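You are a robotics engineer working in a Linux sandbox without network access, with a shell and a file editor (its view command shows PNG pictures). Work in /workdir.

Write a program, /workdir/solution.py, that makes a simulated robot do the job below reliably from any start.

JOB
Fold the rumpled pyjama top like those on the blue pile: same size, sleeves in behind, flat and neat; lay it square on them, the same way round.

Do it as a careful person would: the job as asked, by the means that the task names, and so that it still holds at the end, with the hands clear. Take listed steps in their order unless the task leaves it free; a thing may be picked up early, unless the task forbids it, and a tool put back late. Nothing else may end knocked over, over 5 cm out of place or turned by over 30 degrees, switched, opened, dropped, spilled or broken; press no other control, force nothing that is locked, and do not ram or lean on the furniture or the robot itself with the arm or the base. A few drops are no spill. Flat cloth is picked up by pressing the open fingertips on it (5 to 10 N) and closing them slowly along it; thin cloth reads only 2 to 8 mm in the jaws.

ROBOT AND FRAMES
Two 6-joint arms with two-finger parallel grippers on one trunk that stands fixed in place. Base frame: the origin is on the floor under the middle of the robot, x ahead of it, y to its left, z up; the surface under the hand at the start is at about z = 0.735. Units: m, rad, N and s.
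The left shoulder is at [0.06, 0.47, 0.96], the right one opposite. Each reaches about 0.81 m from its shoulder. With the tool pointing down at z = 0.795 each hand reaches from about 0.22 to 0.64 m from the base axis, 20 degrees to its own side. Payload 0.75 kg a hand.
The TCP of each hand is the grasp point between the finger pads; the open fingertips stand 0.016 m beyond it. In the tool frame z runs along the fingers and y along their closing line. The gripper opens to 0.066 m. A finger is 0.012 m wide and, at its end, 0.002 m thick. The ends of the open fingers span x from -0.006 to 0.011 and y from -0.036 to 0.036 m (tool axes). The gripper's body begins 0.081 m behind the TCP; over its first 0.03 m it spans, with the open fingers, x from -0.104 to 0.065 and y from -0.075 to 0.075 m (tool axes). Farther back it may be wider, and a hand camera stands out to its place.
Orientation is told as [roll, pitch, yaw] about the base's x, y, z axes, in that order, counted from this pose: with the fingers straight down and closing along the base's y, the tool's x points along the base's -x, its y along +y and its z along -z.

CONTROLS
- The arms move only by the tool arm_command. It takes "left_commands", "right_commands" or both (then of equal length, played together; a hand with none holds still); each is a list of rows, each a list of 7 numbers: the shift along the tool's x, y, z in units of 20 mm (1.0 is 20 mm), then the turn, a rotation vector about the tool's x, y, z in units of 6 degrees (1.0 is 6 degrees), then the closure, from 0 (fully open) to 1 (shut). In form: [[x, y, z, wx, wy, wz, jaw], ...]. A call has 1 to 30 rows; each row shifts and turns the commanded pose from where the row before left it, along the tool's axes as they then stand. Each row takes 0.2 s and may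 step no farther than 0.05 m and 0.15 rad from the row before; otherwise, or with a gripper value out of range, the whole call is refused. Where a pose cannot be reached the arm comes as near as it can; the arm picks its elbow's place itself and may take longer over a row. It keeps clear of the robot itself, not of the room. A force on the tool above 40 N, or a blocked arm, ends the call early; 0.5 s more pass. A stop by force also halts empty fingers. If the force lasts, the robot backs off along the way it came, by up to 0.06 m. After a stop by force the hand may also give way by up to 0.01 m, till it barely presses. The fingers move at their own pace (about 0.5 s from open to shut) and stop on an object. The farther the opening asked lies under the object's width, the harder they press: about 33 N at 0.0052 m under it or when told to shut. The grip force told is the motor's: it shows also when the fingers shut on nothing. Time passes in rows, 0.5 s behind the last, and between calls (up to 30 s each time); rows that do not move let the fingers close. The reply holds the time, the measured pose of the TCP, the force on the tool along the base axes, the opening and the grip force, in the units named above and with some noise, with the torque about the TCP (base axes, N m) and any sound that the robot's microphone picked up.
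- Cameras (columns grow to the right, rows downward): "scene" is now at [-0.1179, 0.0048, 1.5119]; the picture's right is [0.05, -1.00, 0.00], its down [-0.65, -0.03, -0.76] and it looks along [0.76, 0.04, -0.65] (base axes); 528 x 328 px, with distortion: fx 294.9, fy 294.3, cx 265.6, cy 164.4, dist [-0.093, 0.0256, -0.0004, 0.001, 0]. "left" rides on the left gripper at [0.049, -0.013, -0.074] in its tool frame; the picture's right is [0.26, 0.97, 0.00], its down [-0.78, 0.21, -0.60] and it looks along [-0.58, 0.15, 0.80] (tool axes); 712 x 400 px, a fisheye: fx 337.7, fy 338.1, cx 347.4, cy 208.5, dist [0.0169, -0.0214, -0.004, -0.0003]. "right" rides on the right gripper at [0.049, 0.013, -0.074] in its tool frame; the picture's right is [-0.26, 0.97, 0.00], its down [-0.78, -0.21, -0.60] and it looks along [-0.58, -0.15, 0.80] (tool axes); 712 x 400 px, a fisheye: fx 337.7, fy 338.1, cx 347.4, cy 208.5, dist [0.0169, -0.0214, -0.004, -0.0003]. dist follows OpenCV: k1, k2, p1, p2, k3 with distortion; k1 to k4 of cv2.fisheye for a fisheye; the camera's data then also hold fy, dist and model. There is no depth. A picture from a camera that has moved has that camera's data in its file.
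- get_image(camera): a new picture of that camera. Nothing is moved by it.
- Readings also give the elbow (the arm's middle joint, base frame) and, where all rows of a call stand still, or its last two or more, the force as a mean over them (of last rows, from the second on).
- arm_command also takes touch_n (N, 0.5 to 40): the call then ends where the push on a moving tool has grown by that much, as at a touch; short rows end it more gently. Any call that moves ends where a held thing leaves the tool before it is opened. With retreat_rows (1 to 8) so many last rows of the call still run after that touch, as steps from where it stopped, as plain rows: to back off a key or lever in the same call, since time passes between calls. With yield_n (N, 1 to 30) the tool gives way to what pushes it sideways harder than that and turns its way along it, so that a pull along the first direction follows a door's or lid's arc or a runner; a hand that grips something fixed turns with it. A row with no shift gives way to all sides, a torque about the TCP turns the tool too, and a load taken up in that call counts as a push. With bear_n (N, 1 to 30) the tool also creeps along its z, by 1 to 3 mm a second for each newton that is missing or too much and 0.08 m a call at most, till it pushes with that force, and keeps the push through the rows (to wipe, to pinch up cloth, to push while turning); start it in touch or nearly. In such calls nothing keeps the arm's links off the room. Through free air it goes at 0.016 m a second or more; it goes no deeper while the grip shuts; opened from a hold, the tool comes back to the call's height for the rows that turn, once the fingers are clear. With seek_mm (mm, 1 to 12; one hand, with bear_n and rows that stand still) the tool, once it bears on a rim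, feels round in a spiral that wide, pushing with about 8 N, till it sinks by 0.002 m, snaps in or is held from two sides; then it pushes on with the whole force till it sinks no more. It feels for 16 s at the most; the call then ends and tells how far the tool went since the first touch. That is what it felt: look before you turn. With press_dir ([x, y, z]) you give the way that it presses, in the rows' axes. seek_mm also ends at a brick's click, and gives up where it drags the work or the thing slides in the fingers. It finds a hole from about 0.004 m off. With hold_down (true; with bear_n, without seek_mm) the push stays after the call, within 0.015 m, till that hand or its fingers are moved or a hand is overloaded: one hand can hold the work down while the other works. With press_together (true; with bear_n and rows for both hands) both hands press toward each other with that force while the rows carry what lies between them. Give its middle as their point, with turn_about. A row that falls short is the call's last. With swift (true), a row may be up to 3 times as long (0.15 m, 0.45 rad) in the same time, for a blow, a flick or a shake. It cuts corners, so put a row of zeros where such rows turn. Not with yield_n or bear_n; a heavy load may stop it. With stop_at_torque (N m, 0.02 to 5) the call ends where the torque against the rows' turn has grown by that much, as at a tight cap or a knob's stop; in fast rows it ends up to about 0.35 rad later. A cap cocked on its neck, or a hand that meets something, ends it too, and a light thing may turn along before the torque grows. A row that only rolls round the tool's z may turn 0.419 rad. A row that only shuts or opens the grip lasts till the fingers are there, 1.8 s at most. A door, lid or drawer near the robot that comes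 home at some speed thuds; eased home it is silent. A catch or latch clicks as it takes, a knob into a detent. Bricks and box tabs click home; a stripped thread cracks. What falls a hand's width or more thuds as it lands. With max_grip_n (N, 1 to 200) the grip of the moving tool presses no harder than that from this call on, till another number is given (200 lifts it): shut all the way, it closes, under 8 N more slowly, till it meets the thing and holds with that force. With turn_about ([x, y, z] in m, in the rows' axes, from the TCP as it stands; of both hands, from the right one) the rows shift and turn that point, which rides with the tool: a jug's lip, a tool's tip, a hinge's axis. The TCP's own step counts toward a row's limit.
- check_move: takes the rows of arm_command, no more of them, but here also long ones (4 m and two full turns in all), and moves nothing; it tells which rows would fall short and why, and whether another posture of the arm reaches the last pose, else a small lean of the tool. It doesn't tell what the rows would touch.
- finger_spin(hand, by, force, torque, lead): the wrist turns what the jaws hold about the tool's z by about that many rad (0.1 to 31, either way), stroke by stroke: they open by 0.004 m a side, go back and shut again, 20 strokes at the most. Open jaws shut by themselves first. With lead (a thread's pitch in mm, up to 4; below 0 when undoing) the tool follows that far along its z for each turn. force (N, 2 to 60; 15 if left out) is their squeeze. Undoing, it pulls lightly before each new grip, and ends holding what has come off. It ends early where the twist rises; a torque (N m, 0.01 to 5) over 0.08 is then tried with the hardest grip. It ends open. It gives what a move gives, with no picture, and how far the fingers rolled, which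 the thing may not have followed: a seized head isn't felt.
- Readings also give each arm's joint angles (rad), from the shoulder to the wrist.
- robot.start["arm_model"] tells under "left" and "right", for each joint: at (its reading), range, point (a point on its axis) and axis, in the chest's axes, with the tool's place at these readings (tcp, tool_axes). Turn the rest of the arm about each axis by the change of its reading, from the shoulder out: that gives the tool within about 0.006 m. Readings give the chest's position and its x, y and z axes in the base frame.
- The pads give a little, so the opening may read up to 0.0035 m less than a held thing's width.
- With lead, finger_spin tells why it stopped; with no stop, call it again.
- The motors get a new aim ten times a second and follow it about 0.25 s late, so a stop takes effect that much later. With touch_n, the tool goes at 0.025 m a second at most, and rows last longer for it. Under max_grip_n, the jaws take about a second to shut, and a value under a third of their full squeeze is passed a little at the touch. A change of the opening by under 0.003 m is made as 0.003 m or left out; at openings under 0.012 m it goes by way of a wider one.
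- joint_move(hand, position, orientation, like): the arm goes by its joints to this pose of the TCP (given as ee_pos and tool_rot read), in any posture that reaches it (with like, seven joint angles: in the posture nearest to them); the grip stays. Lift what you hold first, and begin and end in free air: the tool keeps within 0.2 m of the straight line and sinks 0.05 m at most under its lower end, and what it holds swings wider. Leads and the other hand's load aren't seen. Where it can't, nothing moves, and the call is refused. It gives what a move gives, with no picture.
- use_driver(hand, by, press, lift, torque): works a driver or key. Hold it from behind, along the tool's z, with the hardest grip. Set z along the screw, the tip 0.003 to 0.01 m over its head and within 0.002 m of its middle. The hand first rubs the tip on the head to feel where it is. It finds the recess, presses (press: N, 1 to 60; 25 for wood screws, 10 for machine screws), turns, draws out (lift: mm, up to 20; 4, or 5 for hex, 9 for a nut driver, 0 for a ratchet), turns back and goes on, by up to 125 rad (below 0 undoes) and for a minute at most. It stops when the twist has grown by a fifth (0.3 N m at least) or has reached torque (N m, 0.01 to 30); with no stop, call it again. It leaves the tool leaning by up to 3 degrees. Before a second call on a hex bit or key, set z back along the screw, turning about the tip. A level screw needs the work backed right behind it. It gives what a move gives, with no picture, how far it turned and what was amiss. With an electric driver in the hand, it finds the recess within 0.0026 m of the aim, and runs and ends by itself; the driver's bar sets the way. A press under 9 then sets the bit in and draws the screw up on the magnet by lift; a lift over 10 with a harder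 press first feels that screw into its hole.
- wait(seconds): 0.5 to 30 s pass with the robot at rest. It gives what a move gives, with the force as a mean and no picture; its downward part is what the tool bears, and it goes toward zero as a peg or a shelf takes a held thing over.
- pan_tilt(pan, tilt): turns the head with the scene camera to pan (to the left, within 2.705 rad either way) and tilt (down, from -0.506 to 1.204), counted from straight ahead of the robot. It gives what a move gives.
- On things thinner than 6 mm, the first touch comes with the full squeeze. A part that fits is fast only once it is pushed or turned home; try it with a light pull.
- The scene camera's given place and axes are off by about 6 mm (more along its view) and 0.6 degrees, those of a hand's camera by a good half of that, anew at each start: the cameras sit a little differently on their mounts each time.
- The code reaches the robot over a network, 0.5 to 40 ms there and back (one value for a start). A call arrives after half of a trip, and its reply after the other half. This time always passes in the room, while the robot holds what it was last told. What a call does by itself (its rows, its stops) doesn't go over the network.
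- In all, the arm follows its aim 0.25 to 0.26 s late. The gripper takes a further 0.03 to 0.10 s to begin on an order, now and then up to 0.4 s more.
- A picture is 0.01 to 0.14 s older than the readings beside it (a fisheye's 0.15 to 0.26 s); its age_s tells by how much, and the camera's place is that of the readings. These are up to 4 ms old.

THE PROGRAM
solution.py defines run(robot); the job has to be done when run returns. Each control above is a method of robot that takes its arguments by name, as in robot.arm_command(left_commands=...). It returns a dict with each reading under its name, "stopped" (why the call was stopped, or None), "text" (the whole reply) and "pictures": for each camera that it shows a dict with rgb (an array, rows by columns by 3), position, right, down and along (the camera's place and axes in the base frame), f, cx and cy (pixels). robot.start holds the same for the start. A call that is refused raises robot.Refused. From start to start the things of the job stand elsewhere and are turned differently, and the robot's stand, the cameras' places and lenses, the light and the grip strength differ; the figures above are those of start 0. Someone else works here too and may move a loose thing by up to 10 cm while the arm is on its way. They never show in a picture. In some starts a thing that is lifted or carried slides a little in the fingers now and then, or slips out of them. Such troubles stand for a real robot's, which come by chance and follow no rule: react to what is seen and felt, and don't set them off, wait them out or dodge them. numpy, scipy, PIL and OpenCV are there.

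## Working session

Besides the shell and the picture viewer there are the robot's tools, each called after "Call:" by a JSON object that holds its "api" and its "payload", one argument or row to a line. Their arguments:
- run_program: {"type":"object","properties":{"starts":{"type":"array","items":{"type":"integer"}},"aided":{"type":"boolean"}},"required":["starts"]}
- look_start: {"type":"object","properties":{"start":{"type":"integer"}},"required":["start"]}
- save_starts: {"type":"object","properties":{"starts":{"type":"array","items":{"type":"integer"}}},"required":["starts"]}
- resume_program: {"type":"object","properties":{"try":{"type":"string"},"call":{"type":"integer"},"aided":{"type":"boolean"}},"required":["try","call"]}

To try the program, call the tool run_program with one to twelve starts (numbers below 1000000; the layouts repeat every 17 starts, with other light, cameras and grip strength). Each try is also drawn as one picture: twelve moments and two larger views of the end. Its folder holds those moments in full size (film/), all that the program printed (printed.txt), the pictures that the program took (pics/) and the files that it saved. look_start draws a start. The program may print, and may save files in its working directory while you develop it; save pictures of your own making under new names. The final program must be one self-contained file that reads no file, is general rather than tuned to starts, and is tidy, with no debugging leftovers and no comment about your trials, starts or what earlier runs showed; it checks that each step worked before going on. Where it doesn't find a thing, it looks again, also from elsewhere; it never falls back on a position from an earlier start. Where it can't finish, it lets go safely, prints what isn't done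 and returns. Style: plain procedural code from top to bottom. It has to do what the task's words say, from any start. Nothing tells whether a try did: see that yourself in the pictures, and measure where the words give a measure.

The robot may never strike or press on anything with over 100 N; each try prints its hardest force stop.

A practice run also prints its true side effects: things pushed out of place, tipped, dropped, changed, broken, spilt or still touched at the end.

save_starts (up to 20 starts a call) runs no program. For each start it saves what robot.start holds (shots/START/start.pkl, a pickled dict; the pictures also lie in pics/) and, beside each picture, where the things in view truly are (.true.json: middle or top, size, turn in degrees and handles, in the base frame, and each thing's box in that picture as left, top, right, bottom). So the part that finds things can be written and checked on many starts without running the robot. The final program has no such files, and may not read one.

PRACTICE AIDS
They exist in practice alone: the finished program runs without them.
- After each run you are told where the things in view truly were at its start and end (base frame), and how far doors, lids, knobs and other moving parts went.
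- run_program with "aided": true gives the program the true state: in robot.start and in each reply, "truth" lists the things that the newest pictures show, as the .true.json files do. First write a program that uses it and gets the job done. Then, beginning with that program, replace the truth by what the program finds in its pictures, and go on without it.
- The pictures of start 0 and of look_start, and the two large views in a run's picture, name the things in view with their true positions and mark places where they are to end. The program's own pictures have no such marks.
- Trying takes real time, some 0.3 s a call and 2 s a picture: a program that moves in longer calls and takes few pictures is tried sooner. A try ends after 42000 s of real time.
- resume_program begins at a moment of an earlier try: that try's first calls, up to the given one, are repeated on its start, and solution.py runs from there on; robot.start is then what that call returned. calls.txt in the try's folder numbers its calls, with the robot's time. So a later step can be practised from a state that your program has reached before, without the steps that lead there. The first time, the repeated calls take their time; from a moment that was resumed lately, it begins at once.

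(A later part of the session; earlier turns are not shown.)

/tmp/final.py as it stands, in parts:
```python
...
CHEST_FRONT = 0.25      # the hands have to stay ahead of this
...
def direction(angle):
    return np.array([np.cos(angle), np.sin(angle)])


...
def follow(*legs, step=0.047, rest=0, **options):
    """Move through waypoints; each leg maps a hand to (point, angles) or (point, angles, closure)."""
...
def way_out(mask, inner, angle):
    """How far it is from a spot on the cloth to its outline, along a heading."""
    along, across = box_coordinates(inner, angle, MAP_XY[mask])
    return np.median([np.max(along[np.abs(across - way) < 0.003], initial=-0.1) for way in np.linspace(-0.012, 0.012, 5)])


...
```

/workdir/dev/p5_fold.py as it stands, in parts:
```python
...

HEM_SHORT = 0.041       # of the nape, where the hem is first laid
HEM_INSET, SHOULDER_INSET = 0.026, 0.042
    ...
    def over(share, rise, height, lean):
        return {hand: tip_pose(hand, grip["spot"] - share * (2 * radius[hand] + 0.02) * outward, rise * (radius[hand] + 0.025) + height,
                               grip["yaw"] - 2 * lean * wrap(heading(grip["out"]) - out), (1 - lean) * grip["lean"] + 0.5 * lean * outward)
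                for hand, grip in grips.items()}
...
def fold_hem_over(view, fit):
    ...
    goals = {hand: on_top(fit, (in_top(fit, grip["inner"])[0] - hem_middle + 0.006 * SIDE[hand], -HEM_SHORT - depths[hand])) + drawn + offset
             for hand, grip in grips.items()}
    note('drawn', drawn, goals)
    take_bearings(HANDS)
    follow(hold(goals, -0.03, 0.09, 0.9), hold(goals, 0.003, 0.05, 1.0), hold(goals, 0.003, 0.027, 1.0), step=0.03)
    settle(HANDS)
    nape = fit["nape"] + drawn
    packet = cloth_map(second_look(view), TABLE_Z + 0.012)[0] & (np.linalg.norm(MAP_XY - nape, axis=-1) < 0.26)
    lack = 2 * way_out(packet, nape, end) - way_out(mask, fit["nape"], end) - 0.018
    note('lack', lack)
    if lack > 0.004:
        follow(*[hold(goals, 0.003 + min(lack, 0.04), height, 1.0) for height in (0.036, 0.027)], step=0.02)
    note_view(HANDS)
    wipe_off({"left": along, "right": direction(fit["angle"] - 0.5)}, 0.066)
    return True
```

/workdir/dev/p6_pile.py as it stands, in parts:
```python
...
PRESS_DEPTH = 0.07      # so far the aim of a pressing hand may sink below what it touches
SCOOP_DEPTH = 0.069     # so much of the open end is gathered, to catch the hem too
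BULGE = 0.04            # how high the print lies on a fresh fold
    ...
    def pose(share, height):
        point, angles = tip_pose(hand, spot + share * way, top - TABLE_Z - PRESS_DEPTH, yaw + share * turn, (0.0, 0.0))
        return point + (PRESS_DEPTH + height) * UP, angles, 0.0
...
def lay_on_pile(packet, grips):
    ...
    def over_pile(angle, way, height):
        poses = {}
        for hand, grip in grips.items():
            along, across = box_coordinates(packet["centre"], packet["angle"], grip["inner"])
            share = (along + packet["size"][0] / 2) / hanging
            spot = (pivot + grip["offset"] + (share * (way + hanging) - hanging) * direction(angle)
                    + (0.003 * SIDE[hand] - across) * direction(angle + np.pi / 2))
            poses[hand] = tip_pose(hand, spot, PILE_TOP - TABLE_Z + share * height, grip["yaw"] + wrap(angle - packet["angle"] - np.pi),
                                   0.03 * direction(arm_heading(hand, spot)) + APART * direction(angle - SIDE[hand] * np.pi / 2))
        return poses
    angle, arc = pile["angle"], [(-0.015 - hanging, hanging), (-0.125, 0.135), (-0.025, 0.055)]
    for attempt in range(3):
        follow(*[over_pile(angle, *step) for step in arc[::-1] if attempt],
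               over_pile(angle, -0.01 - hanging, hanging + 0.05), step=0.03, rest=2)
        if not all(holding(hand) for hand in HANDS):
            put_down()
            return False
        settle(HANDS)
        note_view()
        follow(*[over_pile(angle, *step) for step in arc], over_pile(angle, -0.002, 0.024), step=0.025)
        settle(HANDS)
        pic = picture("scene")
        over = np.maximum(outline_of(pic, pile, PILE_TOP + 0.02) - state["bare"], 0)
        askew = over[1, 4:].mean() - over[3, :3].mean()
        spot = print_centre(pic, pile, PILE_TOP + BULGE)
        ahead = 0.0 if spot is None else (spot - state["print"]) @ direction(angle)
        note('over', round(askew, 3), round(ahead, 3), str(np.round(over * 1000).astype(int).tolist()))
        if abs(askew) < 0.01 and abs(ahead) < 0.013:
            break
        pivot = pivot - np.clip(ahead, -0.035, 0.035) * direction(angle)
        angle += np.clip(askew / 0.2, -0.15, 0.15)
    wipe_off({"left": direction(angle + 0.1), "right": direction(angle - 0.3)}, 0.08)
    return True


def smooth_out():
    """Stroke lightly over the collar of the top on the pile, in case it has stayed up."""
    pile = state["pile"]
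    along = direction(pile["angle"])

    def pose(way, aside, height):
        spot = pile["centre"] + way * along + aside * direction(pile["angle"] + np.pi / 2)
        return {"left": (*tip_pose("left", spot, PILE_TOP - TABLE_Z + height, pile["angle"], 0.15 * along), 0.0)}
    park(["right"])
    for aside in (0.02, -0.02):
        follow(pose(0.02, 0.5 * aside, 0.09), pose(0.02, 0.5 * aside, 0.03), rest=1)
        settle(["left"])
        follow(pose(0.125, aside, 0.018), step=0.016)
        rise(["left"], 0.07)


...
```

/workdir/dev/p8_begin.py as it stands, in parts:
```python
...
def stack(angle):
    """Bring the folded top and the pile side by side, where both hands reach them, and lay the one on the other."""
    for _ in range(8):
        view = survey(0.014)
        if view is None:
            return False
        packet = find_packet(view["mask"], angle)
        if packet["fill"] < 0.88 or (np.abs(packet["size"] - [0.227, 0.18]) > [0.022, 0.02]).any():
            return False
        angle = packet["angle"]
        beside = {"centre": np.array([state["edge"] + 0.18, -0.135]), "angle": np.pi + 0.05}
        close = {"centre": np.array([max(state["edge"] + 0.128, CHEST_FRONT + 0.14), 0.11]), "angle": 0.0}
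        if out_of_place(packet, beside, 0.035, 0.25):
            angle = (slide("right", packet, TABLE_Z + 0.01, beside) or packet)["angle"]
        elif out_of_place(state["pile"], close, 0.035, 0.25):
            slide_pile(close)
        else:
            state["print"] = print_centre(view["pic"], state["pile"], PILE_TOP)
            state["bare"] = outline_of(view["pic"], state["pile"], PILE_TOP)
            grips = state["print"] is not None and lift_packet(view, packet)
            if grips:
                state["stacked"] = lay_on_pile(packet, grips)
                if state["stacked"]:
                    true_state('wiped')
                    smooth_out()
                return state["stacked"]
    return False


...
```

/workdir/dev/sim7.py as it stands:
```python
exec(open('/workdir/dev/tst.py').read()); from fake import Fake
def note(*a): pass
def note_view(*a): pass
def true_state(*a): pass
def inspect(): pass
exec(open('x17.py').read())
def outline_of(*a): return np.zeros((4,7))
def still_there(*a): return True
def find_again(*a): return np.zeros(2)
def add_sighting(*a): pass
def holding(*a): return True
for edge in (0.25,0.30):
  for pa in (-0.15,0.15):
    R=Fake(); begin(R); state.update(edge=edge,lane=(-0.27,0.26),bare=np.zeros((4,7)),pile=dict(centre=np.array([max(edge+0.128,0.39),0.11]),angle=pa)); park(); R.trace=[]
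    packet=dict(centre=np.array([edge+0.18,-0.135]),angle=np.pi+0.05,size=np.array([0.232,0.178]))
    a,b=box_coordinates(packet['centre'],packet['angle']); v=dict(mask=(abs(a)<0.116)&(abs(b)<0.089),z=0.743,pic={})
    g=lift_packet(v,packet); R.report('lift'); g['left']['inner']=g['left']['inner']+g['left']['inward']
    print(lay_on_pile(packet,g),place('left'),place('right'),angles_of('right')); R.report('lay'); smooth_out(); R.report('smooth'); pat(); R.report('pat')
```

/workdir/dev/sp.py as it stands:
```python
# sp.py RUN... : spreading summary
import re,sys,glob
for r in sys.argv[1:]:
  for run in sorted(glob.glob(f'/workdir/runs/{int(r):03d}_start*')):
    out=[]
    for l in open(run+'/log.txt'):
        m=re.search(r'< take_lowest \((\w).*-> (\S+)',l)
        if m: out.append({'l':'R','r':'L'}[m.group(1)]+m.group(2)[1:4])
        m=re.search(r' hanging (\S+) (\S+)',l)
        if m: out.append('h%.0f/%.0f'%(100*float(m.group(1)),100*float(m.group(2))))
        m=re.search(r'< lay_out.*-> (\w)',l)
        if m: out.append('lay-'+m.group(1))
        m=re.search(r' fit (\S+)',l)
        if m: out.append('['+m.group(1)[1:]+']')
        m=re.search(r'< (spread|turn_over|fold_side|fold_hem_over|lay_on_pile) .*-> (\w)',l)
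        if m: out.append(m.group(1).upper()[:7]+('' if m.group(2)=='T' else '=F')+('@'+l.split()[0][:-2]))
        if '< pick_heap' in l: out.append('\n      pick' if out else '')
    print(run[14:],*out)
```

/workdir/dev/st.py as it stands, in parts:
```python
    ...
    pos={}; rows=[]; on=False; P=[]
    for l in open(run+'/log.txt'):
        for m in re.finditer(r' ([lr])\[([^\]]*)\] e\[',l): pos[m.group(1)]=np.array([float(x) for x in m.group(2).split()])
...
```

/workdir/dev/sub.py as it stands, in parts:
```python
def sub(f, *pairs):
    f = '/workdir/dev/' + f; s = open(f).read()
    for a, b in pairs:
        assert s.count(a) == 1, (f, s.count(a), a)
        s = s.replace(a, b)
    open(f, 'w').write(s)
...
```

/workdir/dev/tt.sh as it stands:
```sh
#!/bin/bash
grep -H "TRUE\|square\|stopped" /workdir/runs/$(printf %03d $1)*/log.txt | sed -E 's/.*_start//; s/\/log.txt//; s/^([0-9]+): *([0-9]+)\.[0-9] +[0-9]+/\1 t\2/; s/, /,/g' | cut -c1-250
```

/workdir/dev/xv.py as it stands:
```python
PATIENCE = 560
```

View /workdir/pics/a.png

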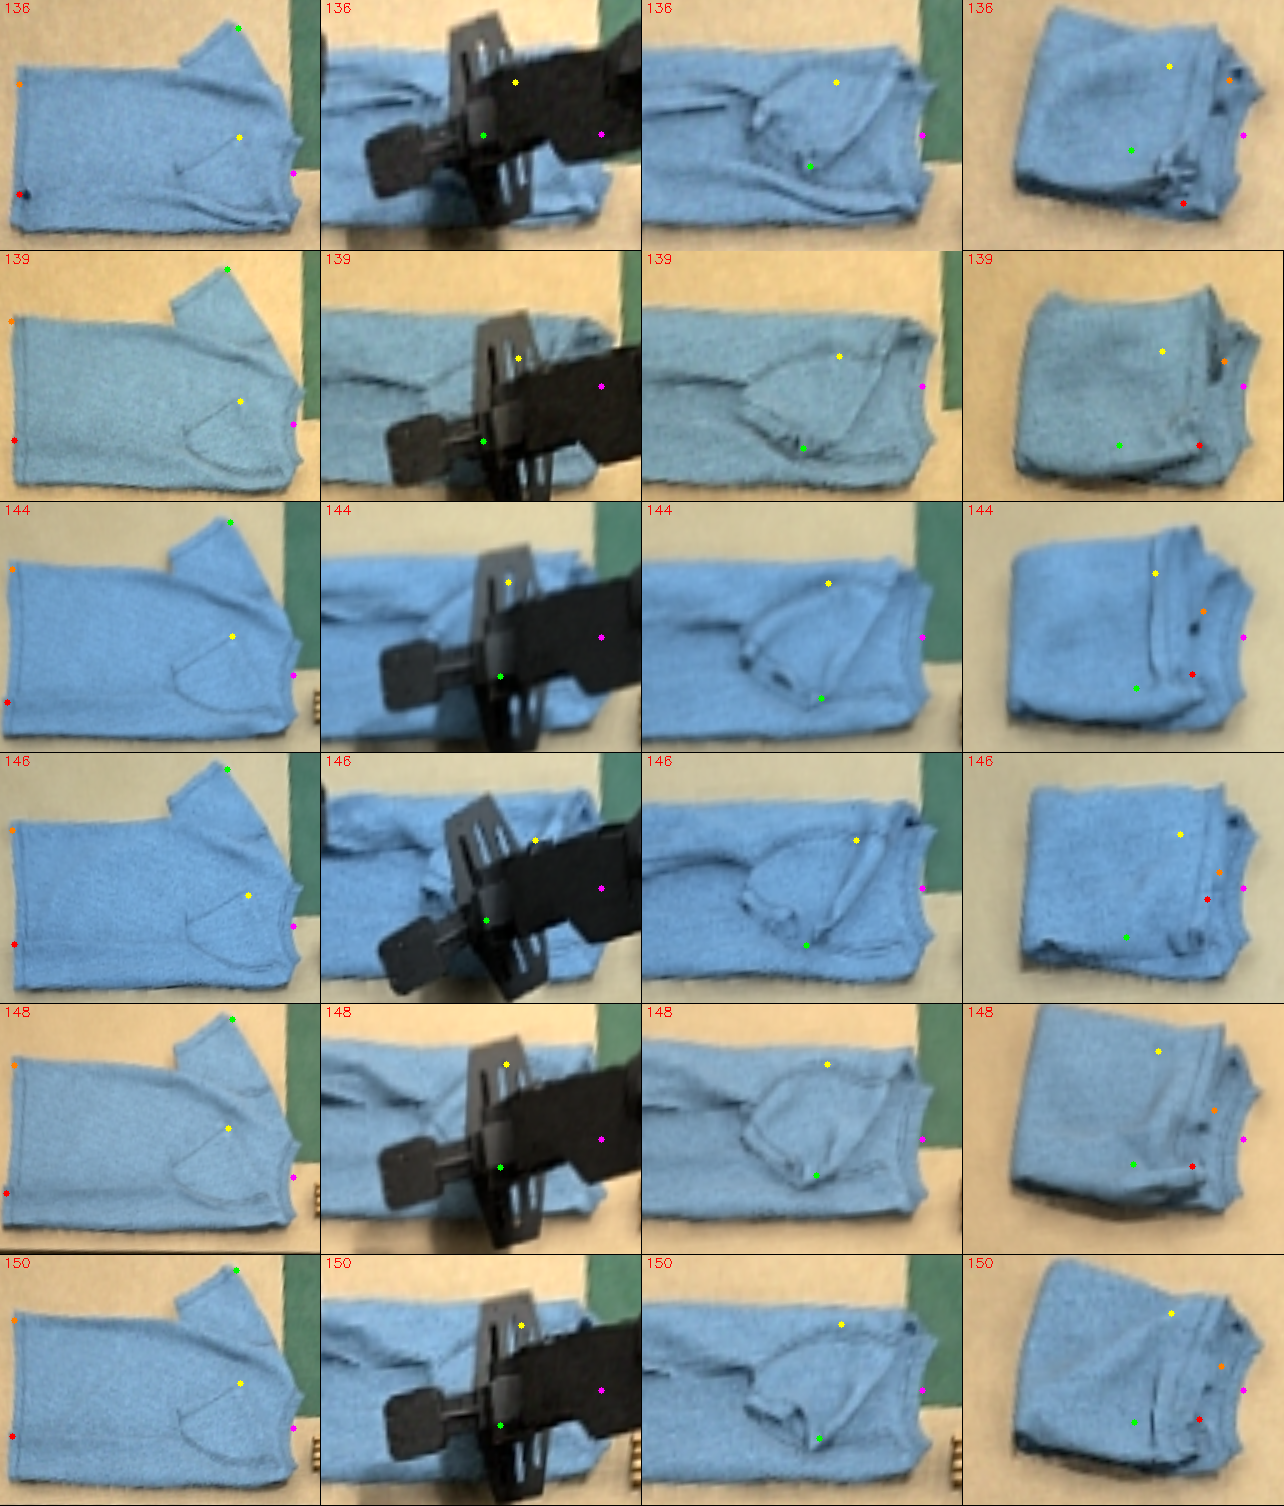

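```bash
cd /workdir/dev; cat > /tmp/e.py <<'EOF'
from sub import *
sub('p5_fold.py', ("HEM_SHORT = 0.041", "HEM_SHORT = 0.059"), ("way_out(mask, fit[\"nape\"], end) - 0.018", "way_out(mask, fit[\"nape\"], end) - 0.036"))
sub('p8_begin.py', ("[0.227, 0.18]) > [0.022, 0.02]", "[0.236, 0.18]) > [0.022, 0.02]"), ('state["edge"] + 0.18, -0.135', 'state["edge"] + 0.17, -0.135'))
sub('p6_pile.py', ("SCOOP_DEPTH = 0.069", "SCOOP_DEPTH = 0.089"),
('''direction(angle + np.pi / 2))
            poses[hand]''', '''direction(angle + np.pi / 2))
            spot[0] = max(spot[0], CHEST_FRONT)
            poses[hand]'''),
("(-0.125, 0.135), (-0.025, 0.055)]", "(-0.115, 0.125), (-0.025, 0.055)]"),
('''        askew = over[1, 4:].mean() - over[3, :3].mean()
''', '''        aside = np.array([over[1, 1:3].mean() - over[3, 4:6].mean(), over[1, 4:].mean() - over[3, :3].mean()])
'''),
('''        note('over', round(askew, 3), round(ahead, 3), str(np.round(over * 1000).astype(int).tolist()))
        if abs(askew) < 0.01 and abs(ahead) < 0.013:
            break
        pivot = pivot - np.clip(ahead, -0.035, 0.035) * direction(angle)
        angle += np.clip(askew / 0.2, -0.15, 0.15)
''', '''        note('over', aside, round(ahead, 3), str(np.round(over * 1000).astype(int).tolist()))
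        if np.abs(aside).max() < 0.01 and abs(ahead) < 0.013:
            break
        pivot = pivot - np.clip(ahead, -0.035, 0.035) * direction(angle) - np.clip(aside[0], -0.02, 0.02) * direction(angle + np.pi / 2)
        angle += np.clip((aside[1] - aside[0]) / 0.2, -0.15, 0.15)
'''),
("direction(angle - 0.3)}, 0.08)", "direction(angle - 0.25)}, 0.095)"),
("follow(pose(0.02, 0.5 * aside, 0.09), pose(0.02, 0.5 * aside, 0.03), rest=1)", "follow(pose(0.005, 0.5 * aside, 0.09), pose(0.005, 0.5 * aside, 0.03), rest=1)"),
)
EOF
PYTHONPATH=. python3 /tmp/e.py; echo "PATIENCE = 200" > xv.py; ./build.sh xt.py xv.py; python3 undef.py; python3 sim7.py 2>&1 | grep -v "^pat" | tail -6
```

```text
unused ['side_view', 'ticket']
lay                        t 28.3 elbow=0.435l@17.3 q5=0.754l@17.3 q4=0.224l@21.3 q6=2.859r@17.3 low=0.115r@24.9 wall=0.342l@17.3 q2=1.399l@17.3
smooth                     t 45.1 elbow=0.499r@28.3 q5=0.791r@28.3 q4=0.180r@28.3 q6=2.383r@28.3 low=0.143l@41.9 wall=0.316l@32.2 q2=2.205r@28.3
lift                       t 17.3 elbow=0.519l@2.5 q5=0.248r@11.2 q4=0.370l@7.9 q6=2.883l@7.9 low=0.018l@7.9 wall=0.546l@2.5 q2=2.143l@2.5
True [0.524 0.198 0.907] [0.556 0.029 0.91 ] [ 0.726  0.315 -2.397]
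lay                        t 28.1 elbow=0.424l@17.3 q5=0.752l@17.3 q4=0.554r@24.5 q6=2.565l@17.3 low=0.069r@24.5 wall=0.357l@27.0 q2=1.376l@17.3
smooth                     t 44.5 elbow=0.497r@28.1 q5=0.648r@28.1 q4=0.557r@28.1 q6=2.196l@31.8 low=0.147l@41.3 wall=0.344l@31.8 q2=2.194r@28.1
```

Call:
{"api": "run_program", "payload": {
  "starts": [155,159,162,164,168,171],
  "aided": true
}}

```text
start 155: the program ran to its end; ended at 247 s after 157 calls; force stops 0; side effects: none; picture: runs/050_start155/film.png
truly, at the start (base frame, m): rumpled pyjama top middle [0.485, 0.059, 0.757], its own corners (two of the hem, then the upper outer ends) [[0.438, 0.03, 0.738], [0.488, 0.066, 0.737], [0.525, 0.002, 0.736], [0.427, 0.168, 0.737]], the middle of its top edge [0.526, 0.1, 0.737], 22% lying open; slatted drainer middle [0.32, -0.355, 0.744], turned 0.0 degrees; pink soap middle [0.32, -0.47, 0.747], turned 0.0 degrees
truly, at the end (base frame, m): rumpled pyjama top middle [0.428, 0.444, 0.79], its own corners (two of the hem, then the upper outer ends) [[0.521, 0.424, 0.784], [0.492, 0.385, 0.786], [0.471, 0.479, 0.785], [0.417, 0.375, 0.793]], the middle of its top edge [0.505, 0.373, 0.778], 26% lying open; pink soap middle [0.32, -0.47, 0.747], turned 0.0 degrees; soap dish middle [0.32, -0.595, 0.75], turned 0.0 degrees; slatted drainer middle [0.32, -0.355, 0.744], turned 0.0 degrees; folded pyjama top middle [0.442, 0.442, 0.766], turned -125.0 degrees; folded pyjama top middle [0.45, 0.444, 0.745], turned -127.0 degrees; soap lid middle [0.32, -0.72, 0.759], turned 0.0 degrees

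start 159: the program ran to its end; ended at 428 s after 255 calls; force stops 0; side effects: none; picture: runs/050_start159/film.png
truly, at the start (base frame, m): rumpled pyjama top middle [0.449, 0.0, 0.757], its own corners (two of the hem, then the upper outer ends) [[0.399, -0.024, 0.738], [0.453, 0.006, 0.737], [0.483, -0.062, 0.736], [0.403, 0.114, 0.737]], the middle of its top edge [0.494, 0.036, 0.737], 22% lying open; slatted drainer middle [0.32, -0.355, 0.744], turned 0.0 degrees; pink soap middle [0.32, -0.47, 0.747], turned 0.0 degrees; folded pyjama top middle [0.535, 0.391, 0.766], turned -96.0 degrees
truly, at the end (base frame, m): rumpled pyjama top middle [0.503, 0.385, 0.788], its own corners (two of the hem, then the upper outer ends) [[0.59, 0.428, 0.782], [0.57, 0.322, 0.782], [0.523, 0.428, 0.782], [0.549, 0.338, 0.792]], the middle of its top edge [0.62, 0.34, 0.776], 30% lying open; pink soap middle [0.32, -0.47, 0.747], turned 0.0 degrees; soap dish middle [0.32, -0.595, 0.75], turned 0.0 degrees; slatted drainer middle [0.32, -0.355, 0.744], turned 0.0 degrees; soap lid middle [0.32, -0.72, 0.759], turned 0.0 degrees; folded pyjama top middle [0.508, 0.389, 0.766], turned -100.0 degrees; folded pyjama top middle [0.518, 0.386, 0.745], turned -102.0 degrees

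start 162: the program ran to its end; ended at 413 s after 253 calls; force stops 0; side effects: none; picture: runs/050_start162/film.png
truly, at the start (base frame, m): rumpled pyjama top middle [0.492, -0.029, 0.757], its own corners (two of the hem, then the upper outer ends) [[0.437, -0.039, 0.738], [0.498, -0.025, 0.737], [0.509, -0.098, 0.736], [0.478, 0.093, 0.737]], the middle of its top edge [0.545, -0.007, 0.737], 22% lying open; slatted drainer middle [0.32, -0.355, 0.744], turned 0.0 degrees; pink soap middle [0.32, -0.47, 0.747], turned 0.0 degrees
truly, at the end (base frame, m): rumpled pyjama top middle [0.506, 0.438, 0.79], its own corners (two of the hem, then the upper outer ends) [[0.596, 0.446, 0.79], [0.594, 0.393, 0.788], [0.53, 0.469, 0.781], [0.511, 0.363, 0.79]], the middle of its top edge [0.608, 0.406, 0.786], 24% lying open; pink soap middle [0.32, -0.47, 0.747], turned 0.0 degrees; soap dish middle [0.32, -0.595, 0.75], turned 0.0 degrees; slatted drainer middle [0.32, -0.355, 0.744], turned 0.0 degrees; soap lid middle [0.32, -0.72, 0.759], turned 0.0 degrees; folded pyjama top middle [0.511, 0.434, 0.766], turned -106.0 degrees; folded pyjama top middle [0.52, 0.435, 0.745], turned -109.0 degrees

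start 164: the program ran to its end; ended at 261 s after 168 calls; force stops 0; side effects: none; picture: runs/050_start164/film.png
truly, at the start (base frame, m): rumpled pyjama top middle [0.442, -0.031, 0.757], its own corners (two of the hem, then the upper outer ends) [[0.389, -0.048, 0.738], [0.447, -0.026, 0.737], [0.466, -0.097, 0.736], [0.414, 0.089, 0.737]], the middle of its top edge [0.493, -0.003, 0.737], 22% lying open; folded pyjama top middle [0.459, 0.335, 0.766], turned -96.0 degrees; folded pyjama top middle [0.469, 0.333, 0.745], turned -98.0 degrees; slatted drainer middle [0.32, -0.355, 0.744], turned 0.0 degrees; pink soap middle [0.32, -0.47, 0.747], turned 0.0 degrees
truly, at the end (base frame, m): rumpled pyjama top middle [0.429, 0.34, 0.79], its own corners (two of the hem, then the upper outer ends) [[0.509, 0.389, 0.783], [0.501, 0.295, 0.786], [0.468, 0.376, 0.781], [0.445, 0.285, 0.792]], the middle of its top edge [0.529, 0.317, 0.782], 26% lying open; pink soap middle [0.32, -0.47, 0.747], turned 0.0 degrees; soap dish middle [0.32, -0.595, 0.75], turned 0.0 degrees; slatted drainer middle [0.32, -0.355, 0.744], turned 0.0 degrees; soap lid middle [0.32, -0.72, 0.759], turned 0.0 degrees; folded pyjama top middle [0.456, 0.34, 0.766], turned -100.0 degrees; folded pyjama top middle [0.466, 0.338, 0.745], turned -103.0 degrees

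start 168: the program ran to its end; ended at 273 s after 172 calls; force stops 1, the hardest at 40 N; side effects: none; picture: runs/050_start168/film.png
truly, at the start (base frame, m): rumpled pyjama top middle [0.449, -0.022, 0.757], its own corners (two of the hem, then the upper outer ends) [[0.395, -0.034, 0.738], [0.455, -0.018, 0.737], [0.468, -0.09, 0.736], [0.431, 0.099, 0.737]], the middle of its top edge [0.502, 0.002, 0.737], 22% lying open; slatted drainer middle [0.32, -0.355, 0.744], turned 0.0 degrees; folded pyjama top middle [0.577, 0.291, 0.766], turned -109.0 degrees; folded pyjama top middle [0.586, 0.293, 0.745], turned -112.0 degrees; pink soap middle [0.32, -0.47, 0.747], turned 0.0 degrees
truly, at the end (base frame, m): rumpled pyjama top middle [0.565, 0.284, 0.791], its own corners (two of the hem, then the upper outer ends) [[0.634, 0.383, 0.763], [0.637, 0.234, 0.784], [0.588, 0.32, 0.782], [0.597, 0.226, 0.791]], the middle of its top edge [0.657, 0.222, 0.778], 27% lying open; pink soap middle [0.32, -0.47, 0.747], turned 0.0 degrees; soap dish middle [0.32, -0.595, 0.75], turned 0.0 degrees; slatted drainer middle [0.32, -0.355, 0.744], turned 0.0 degrees; soap lid middle [0.32, -0.72, 0.759], turned 0.0 degrees

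start 171: the program ran to its end; ended at 259 s after 204 calls; force stops 0; side effects: none; picture: runs/050_start171/film.png
truly, at the start (base frame, m): rumpled pyjama top middle [0.464, 0.088, 0.757], its own corners (two of the hem, then the upper outer ends) [[0.418, 0.057, 0.738], [0.467, 0.095, 0.737], [0.507, 0.033, 0.736], [0.402, 0.195, 0.737]], the middle of its top edge [0.504, 0.13, 0.737], 22% lying open; slatted drainer middle [0.32, -0.355, 0.744], turned 0.0 degrees; folded pyjama top middle [0.54, 0.405, 0.766], turned -94.0 degrees
truly, at the end (base frame, m): rumpled pyjama top middle [0.349, -0.012, 0.745], its own corners (two of the hem, then the upper outer ends) [[0.291, -0.238, 0.742], [0.436, -0.077, 0.743], [0.302, 0.233, 0.736], [0.505, -0.136, 0.737]], the middle of its top edge [0.418, 0.11, 0.738], 50% lying open; pink soap middle [0.32, -0.47, 0.747], turned 0.0 degrees; soap dish middle [0.32, -0.595, 0.75], turned 0.0 degrees; slatted drainer middle [0.32, -0.355, 0.744], turned 0.0 degrees; soap lid middle [0.32, -0.72, 0.759], turned 0.0 degrees; folded pyjama top middle [0.54, 0.405, 0.766], turned -94.0 degrees; folded pyjama top middle [0.55, 0.404, 0.745], turned -97.0 degrees
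Not done: the top does not lie neatly folded on the pile.
```

```bash
cd /workdir/dev; ./tt.sh 50 | cut -c1-200; python3 sp.py 50 | cut -c1-300; python3 hm.py 50 | cut -c1-150; grep -H "[0-9] over " ../runs/050*/log.txt | sed -E 's/.*runs\///; s/\/log.txt//; s/, /,/g' | cut -c1-170; python3 st.py 50; python3 fv.py 50 155 159 162 164 168
```

```text
155 t208 TRUE wiped centre [-15,-8,14] top 68 corners [[-106,-94,16],[-93,87,16],[77,-88,12],[79,84,13]] neck [15,-26,33] hem [76,30,7] [74,-19,11] 0.24
155 t228 square [ 0.006 -0.001] 0.0 [[25,3,-4,-1,4,7,2],[0,0,1,1,1,0,-1],[-2,-2,-3,-3,-2,-3,-4],[7,8,5,4,1,1,0]]
155 t233 TRUE laid centre [-12,-8,13] top 38 corners [[-106,-94,16],[-92,87,17],[80,85,12],[93,-88,30]] neck [92,-21,1] hem [76,30,7] [74,-19,9] 0.25
155 t246 TRUE end centre [-13,-6,13] top 36 corners [[-107,-93,16],[-92,87,17],[79,86,12],[91,-85,32]] neck [91,-20,1] hem [75,31,7] [74,-18,9] 0.26
159 t389 TRUE wiped centre [-6,-6,12] top 64 corners [[-111,-85,13],[-98,92,5],[76,-100,8],[110,78,14]] neck [56,-16,29] hem [74,49,5] [73,-55,7] 0.27
159 t409 square [0.004 0.003] 0.0 [[33,14,18,28,31,21,22],[0,0,1,3,6,7,8],[0,0,0,0,-2,-1,-2],[6,15,16,15,16,13,10]]
159 t415 TRUE laid centre [-5,-7,11] top 36 corners [[-111,-85,13],[-98,92,5],[105,-84,35],[109,81,9]] neck [118,-32,-1] hem [74,49,5] [72,-55,5] 0.29
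159 t427 TRUE end centre [-4,-5,11] top 37 corners [[-109,-83,16],[-98,93,5],[108,-81,27],[109,85,6]] neck [119,-29,-1] hem [74,53,5] [73,-55,5] 0.3
162 t375 TRUE wiped centre [-8,1,14] top 39 corners [[-96,90,5],[-93,-85,21],[74,-94,7],[93,84,9]] neck [98,-4,13] hem [76,34,14] [90,-19,13] 0.24
162 t394 square [0.003 0.006] 0.0 [[17,7,12,13,6,12,18],[-5,-1,1,1,0,1,2],[0,-3,-2,-2,-2,-1,-1],[0,-1,-1,-2,-2,-2,1]]
162 t400 TRUE laid centre [-8,1,14] top 39 corners [[-96,90,5],[-93,-85,21],[74,-94,7],[93,84,9]] neck [99,-4,13] hem [76,34,14] [90,-19,13] 0.25
162 t413 TRUE end centre [-6,2,13] top 40 corners [[-96,92,5],[-90,-83,26],[76,-94,7],[94,85,5]] neck [101,0,9] hem [78,35,13] [91,-17,11] 0.24
164 t223 TRUE wiped centre [-31,-10,15] top 56 corners [[-124,73,19],[-123,-79,12],[65,-88,24],[68,60,16]] neck [54,-37,29] hem [38,51,6] [52,-37,10] 0.24
164 t243 square [-0.003 -0.007] 0.0 [[20,-3,-8,-6,-5,-7,-10],[-7,-4,-6,-6,-4,-5,-8],[-6,-5,-7,-7,-7,-8,-5],[9,9,7,5,4,7,4]]
164 t248 TRUE laid centre [-29,-9,14] top 42 corners [[-123,-79,13],[-123,72,21],[67,65,8],[80,-89,22]] neck [72,-17,4] hem [39,52,6] [52,-37,9] 0.25
164 t260 TRUE end centre [-27,-5,13] top 41 corners [[-121,-75,6],[-118,77,21],[82,-84,20],[83,59,10]] neck [76,-10,5] hem [44,57,6] [52,-37,9] 0.26
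168 t207   #128 5  l[ 0.349 -0.069  0.756] e[-4. -1. -1.] F[-2.  4.  4.] w65.9 q4=-0.1 !! stopped in row 5 (left hand): the force on the tool passed its limit at 40 N (the readings are from after the 
168 t234 TRUE wiped centre [-30,-10,14] top 39 corners [[-123,-100,6],[-97,79,8],[78,69,8],[90,-74,26]] neck [77,-36,1] hem [-1,109,-11] [57,-30,9] 0.26
168 t254 square [-0.008 -0.009] 0.0 [[0,-10,-12,-3,-4,-9,-12],[-10,-3,-3,1,11,6,-1],[-3,0,5,8,6,4,4],[15,13,11,8,8,9,9]]
168 t259 TRUE laid centre [-30,-10,14] top 38 corners [[-123,-100,6],[-97,79,8],[78,69,8],[92,-74,21]] neck [77,-36,1] hem [-1,109,-11] [57,-30,8] 0.26
168 t272 TRUE end centre [195,169,14] top 39 corners [[70,135,12],[180,279,9],[273,55,20],[331,189,7]] neck [279,97,1] hem [276,259,-14] [260,111,7] 0.27
171 t255 TRUE laid centre [-161,-429,-32] top -1 corners [[-236,-196,-22],[-218,-185,-36],[-204,-659,-35],[2,-552,-40]] neck [-101,-303,-39] hem [-204,-659,-35] [-70,-488,-34] 0.5
171 t258 TRUE end centre [-161,-429,-32] top -1 corners [[-236,-196,-22],[-218,-184,-36],[-204,-659,-35],[2,-552,-40]] neck [-101,-303,-39] hem [-204,-659,-35] [-70,-488,-34] 0.5
050_start155  R.22 L.42 h31/22 h31/22 lay-r [.49] SPREAD@80 [.76] TURN_OV@103 [.95] FOLD_SI@125 [.93] FOLD_HE@149 LAY_ON_@208
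050_start159  R.28 L.42 h34/24 h34/24 lay-r [.50] SPREAD@86 [.58] TURN_OV@112 [.68] TURN_OV@136 [.89] TURN_OV@159 [.85] TURN_OV@185 [.74] L.40 h37/29 h39/29 lay-r [.41] SPREAD@251 [.77] TURN_OV@276 [.81] FOLD_SI@299 [.96] FOLD_HE@324 LAY_ON_@389
050_start162  R.25 L.41 h34/23 h34/21 lay-r [.47] SPREAD@74 [.65] TURN_OV@99 [.64] TURN_OV@123 [.72] TURN_OV@147 [.74] TURN_OV@172 [.74] L.44 h40/28 h41/29 lay-r [.44] SPREAD@248 [.83] TURN_OV@271 [.98] FOLD_SI@292 [.94] FOLD_HE@316 LAY_ON_@375
050_start164  R.22 L.40 h33/22 h32/20 lay-r [.43] SPREAD@78 [.60] TURN_OV@101 [.86] FOLD_SI@123 [.91] FOLD_HE@148 LAY_ON_@223
050_start168  R.26 L.44 h35/24 h34/22 lay-r [.48] SPREAD@85 [.69] TURN_OV@108 [.98] FOLD_SI@135 [.96] FOLD_HE@159 LAY_ON_@234
050_start171  R.13 L.36 R.44 h34/26 h34/26 lay-r [.21] [.21] SPREAD=F@80 L.48 h16/0 R.40 h14/0 L.41 h28/6 lay-r [.18] [.17] SPREAD=F@165 L.43 h19/0 R.34 L.40 h34/30 lay-r [.22] [.21] SPREAD=F@255
050_start155  lack   -2 L 233 W 170 nape   3 hem-nape  50  44 l9.2 r9.2 
        pile: fold-nape 191 hem-nape 16 18 fold -99
050_start159  lack    7 L 232 W 185 nape -12 hem-nape  57  55 l9.8 r8.8 
        pile: fold-nape 223 hem-nape 44 46 fold -105
050_start162  lack    8 L 232 W 171 nape   7 hem-nape  42  33 l8.9 r8.5 
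        pile: fold-nape 194 hem-nape 23 9 fold -95
050_start164  lack   15 L 236 W 169 nape  -2 hem-nape  53  61 l8.3 r10.2 
        pile: fold-nape 195 hem-nape 33 20 fold -123
050_start168  lack   36 L 240 W 191 nape   1 hem-nape  72  59 l4.6 r8.7 l6.1 
        pile: fold-nape 187 hem-nape 78 20 fold -110
050_start155: 204.2  2380 over [ 0.    -0.005] 0.009 [[0,0,0,0,0,0,0],[0,0,0,0,0,0,0],[0,0,0,0,0,0,0],[5,7,3,0,0,0,0]]
050_start159: 378.7  3780 over [ 0.    -0.011] -0.017 [[0,0,0,0,0,0,0],[0,0,0,0,2,6,6],[8,6,5,5,5,4,6],[18,15,13,7,0,0,0]]
050_start159: 385.8  3903 over [-0.002 -0.004] -0.002 [[0,0,0,0,0,0,0],[0,0,0,1,8,9,8],[0,0,0,0,0,0,0],[10,14,14,10,4,0,0]]
050_start162: 371.2  3819 over [0.    0.001] 0.009 [[0,0,0,0,0,0,0],[0,0,0,0,0,2,2],[0,0,0,0,0,0,0],[0,0,0,0,0,0,0]]
050_start164: 203.4  2355 over [ 0.    -0.019] -0.01 [[0,0,0,0,0,0,0],[0,0,0,0,0,0,0],[0,0,0,0,0,0,0],[17,26,15,3,0,0,0]]
050_start164: 211.4  2544 over [ 0.    -0.011] 0.002 [[0,0,0,0,0,0,0],[0,0,0,0,0,0,0],[0,0,0,0,0,0,0],[9,15,9,2,0,0,0]]
050_start164: 219.3  2743 over [ 0.    -0.007] -0.004 [[0,0,0,0,0,0,0],[0,0,0,0,0,0,0],[0,0,0,0,0,0,0],[9,9,3,0,0,0,0]]
050_start168: 222.6  2533 over [-0.006 -0.029] 0.001 [[0,0,0,0,0,0,0],[0,0,0,0,1,0,0],[0,0,0,0,1,2,0],[36,33,20,11,12,0,0]]
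050_start168: 230.8  2738 over [ 0.002 -0.004] -0.003 [[0,0,0,0,0,0,0],[0,3,0,0,11,6,1],[0,0,5,6,5,3,2],[15,11,4,3,0,0,0]]
155 T hem   51/-62 nape   98/-77 cuff    4 |S hem   11/  6 nape   27/-41 cuff  -22 |H hem   -5/  8 nape  -36/-14 cuff   -9 |W hem   53/-31 nape   -2/ -7 cuff   -8 |E hem   53/-32 nape   74/-39 cuff   -8
159 T hem   41/-60 nape   97/-75 cuff   -4 |S hem   -1/  5 nape   21/-49 cuff  -25 |H hem    2/  8 nape  -42/-15 cuff  -12 |W hem   46/-32 nape   30/ -9 cuff    1 |E hem   46/-33 nape   93/-39 cuff    1
162 T hem   66/-58 nape  104/-73 cuff   12 |S hem   13/ 12 nape   27/-41 cuff  -19 |H hem   -8/ 10 nape  -31/ -8 cuff   -9 |W hem   57/-24 nape   74/-25 cuff  -10 |E hem   57/-24 nape   75/-25 cuff  -10
164 T hem   32/-65 nape   88/-79 cuff  -11 |S hem   -9/ -4 nape   25/-34 cuff  -30 |H hem    7/ -7 nape  -26/-10 cuff  -15 |W hem   29/-30 nape   44/ -9 cuff  -14 |E hem   29/-30 nape   59/-34 cuff  -14
168 T hem   47/-67 nape  114/-82 cuff   14 |S hem   -2/ -6 nape   37/-23 cuff  -24 |H hem  -10/-22 nape  -30/-10 cuff  -18 |W hem    8/-39 nape   66/-37 cuff  -14 |E hem    8/-39 nape   66/-37 cuff  -14
(2000, 1362, 3)
```

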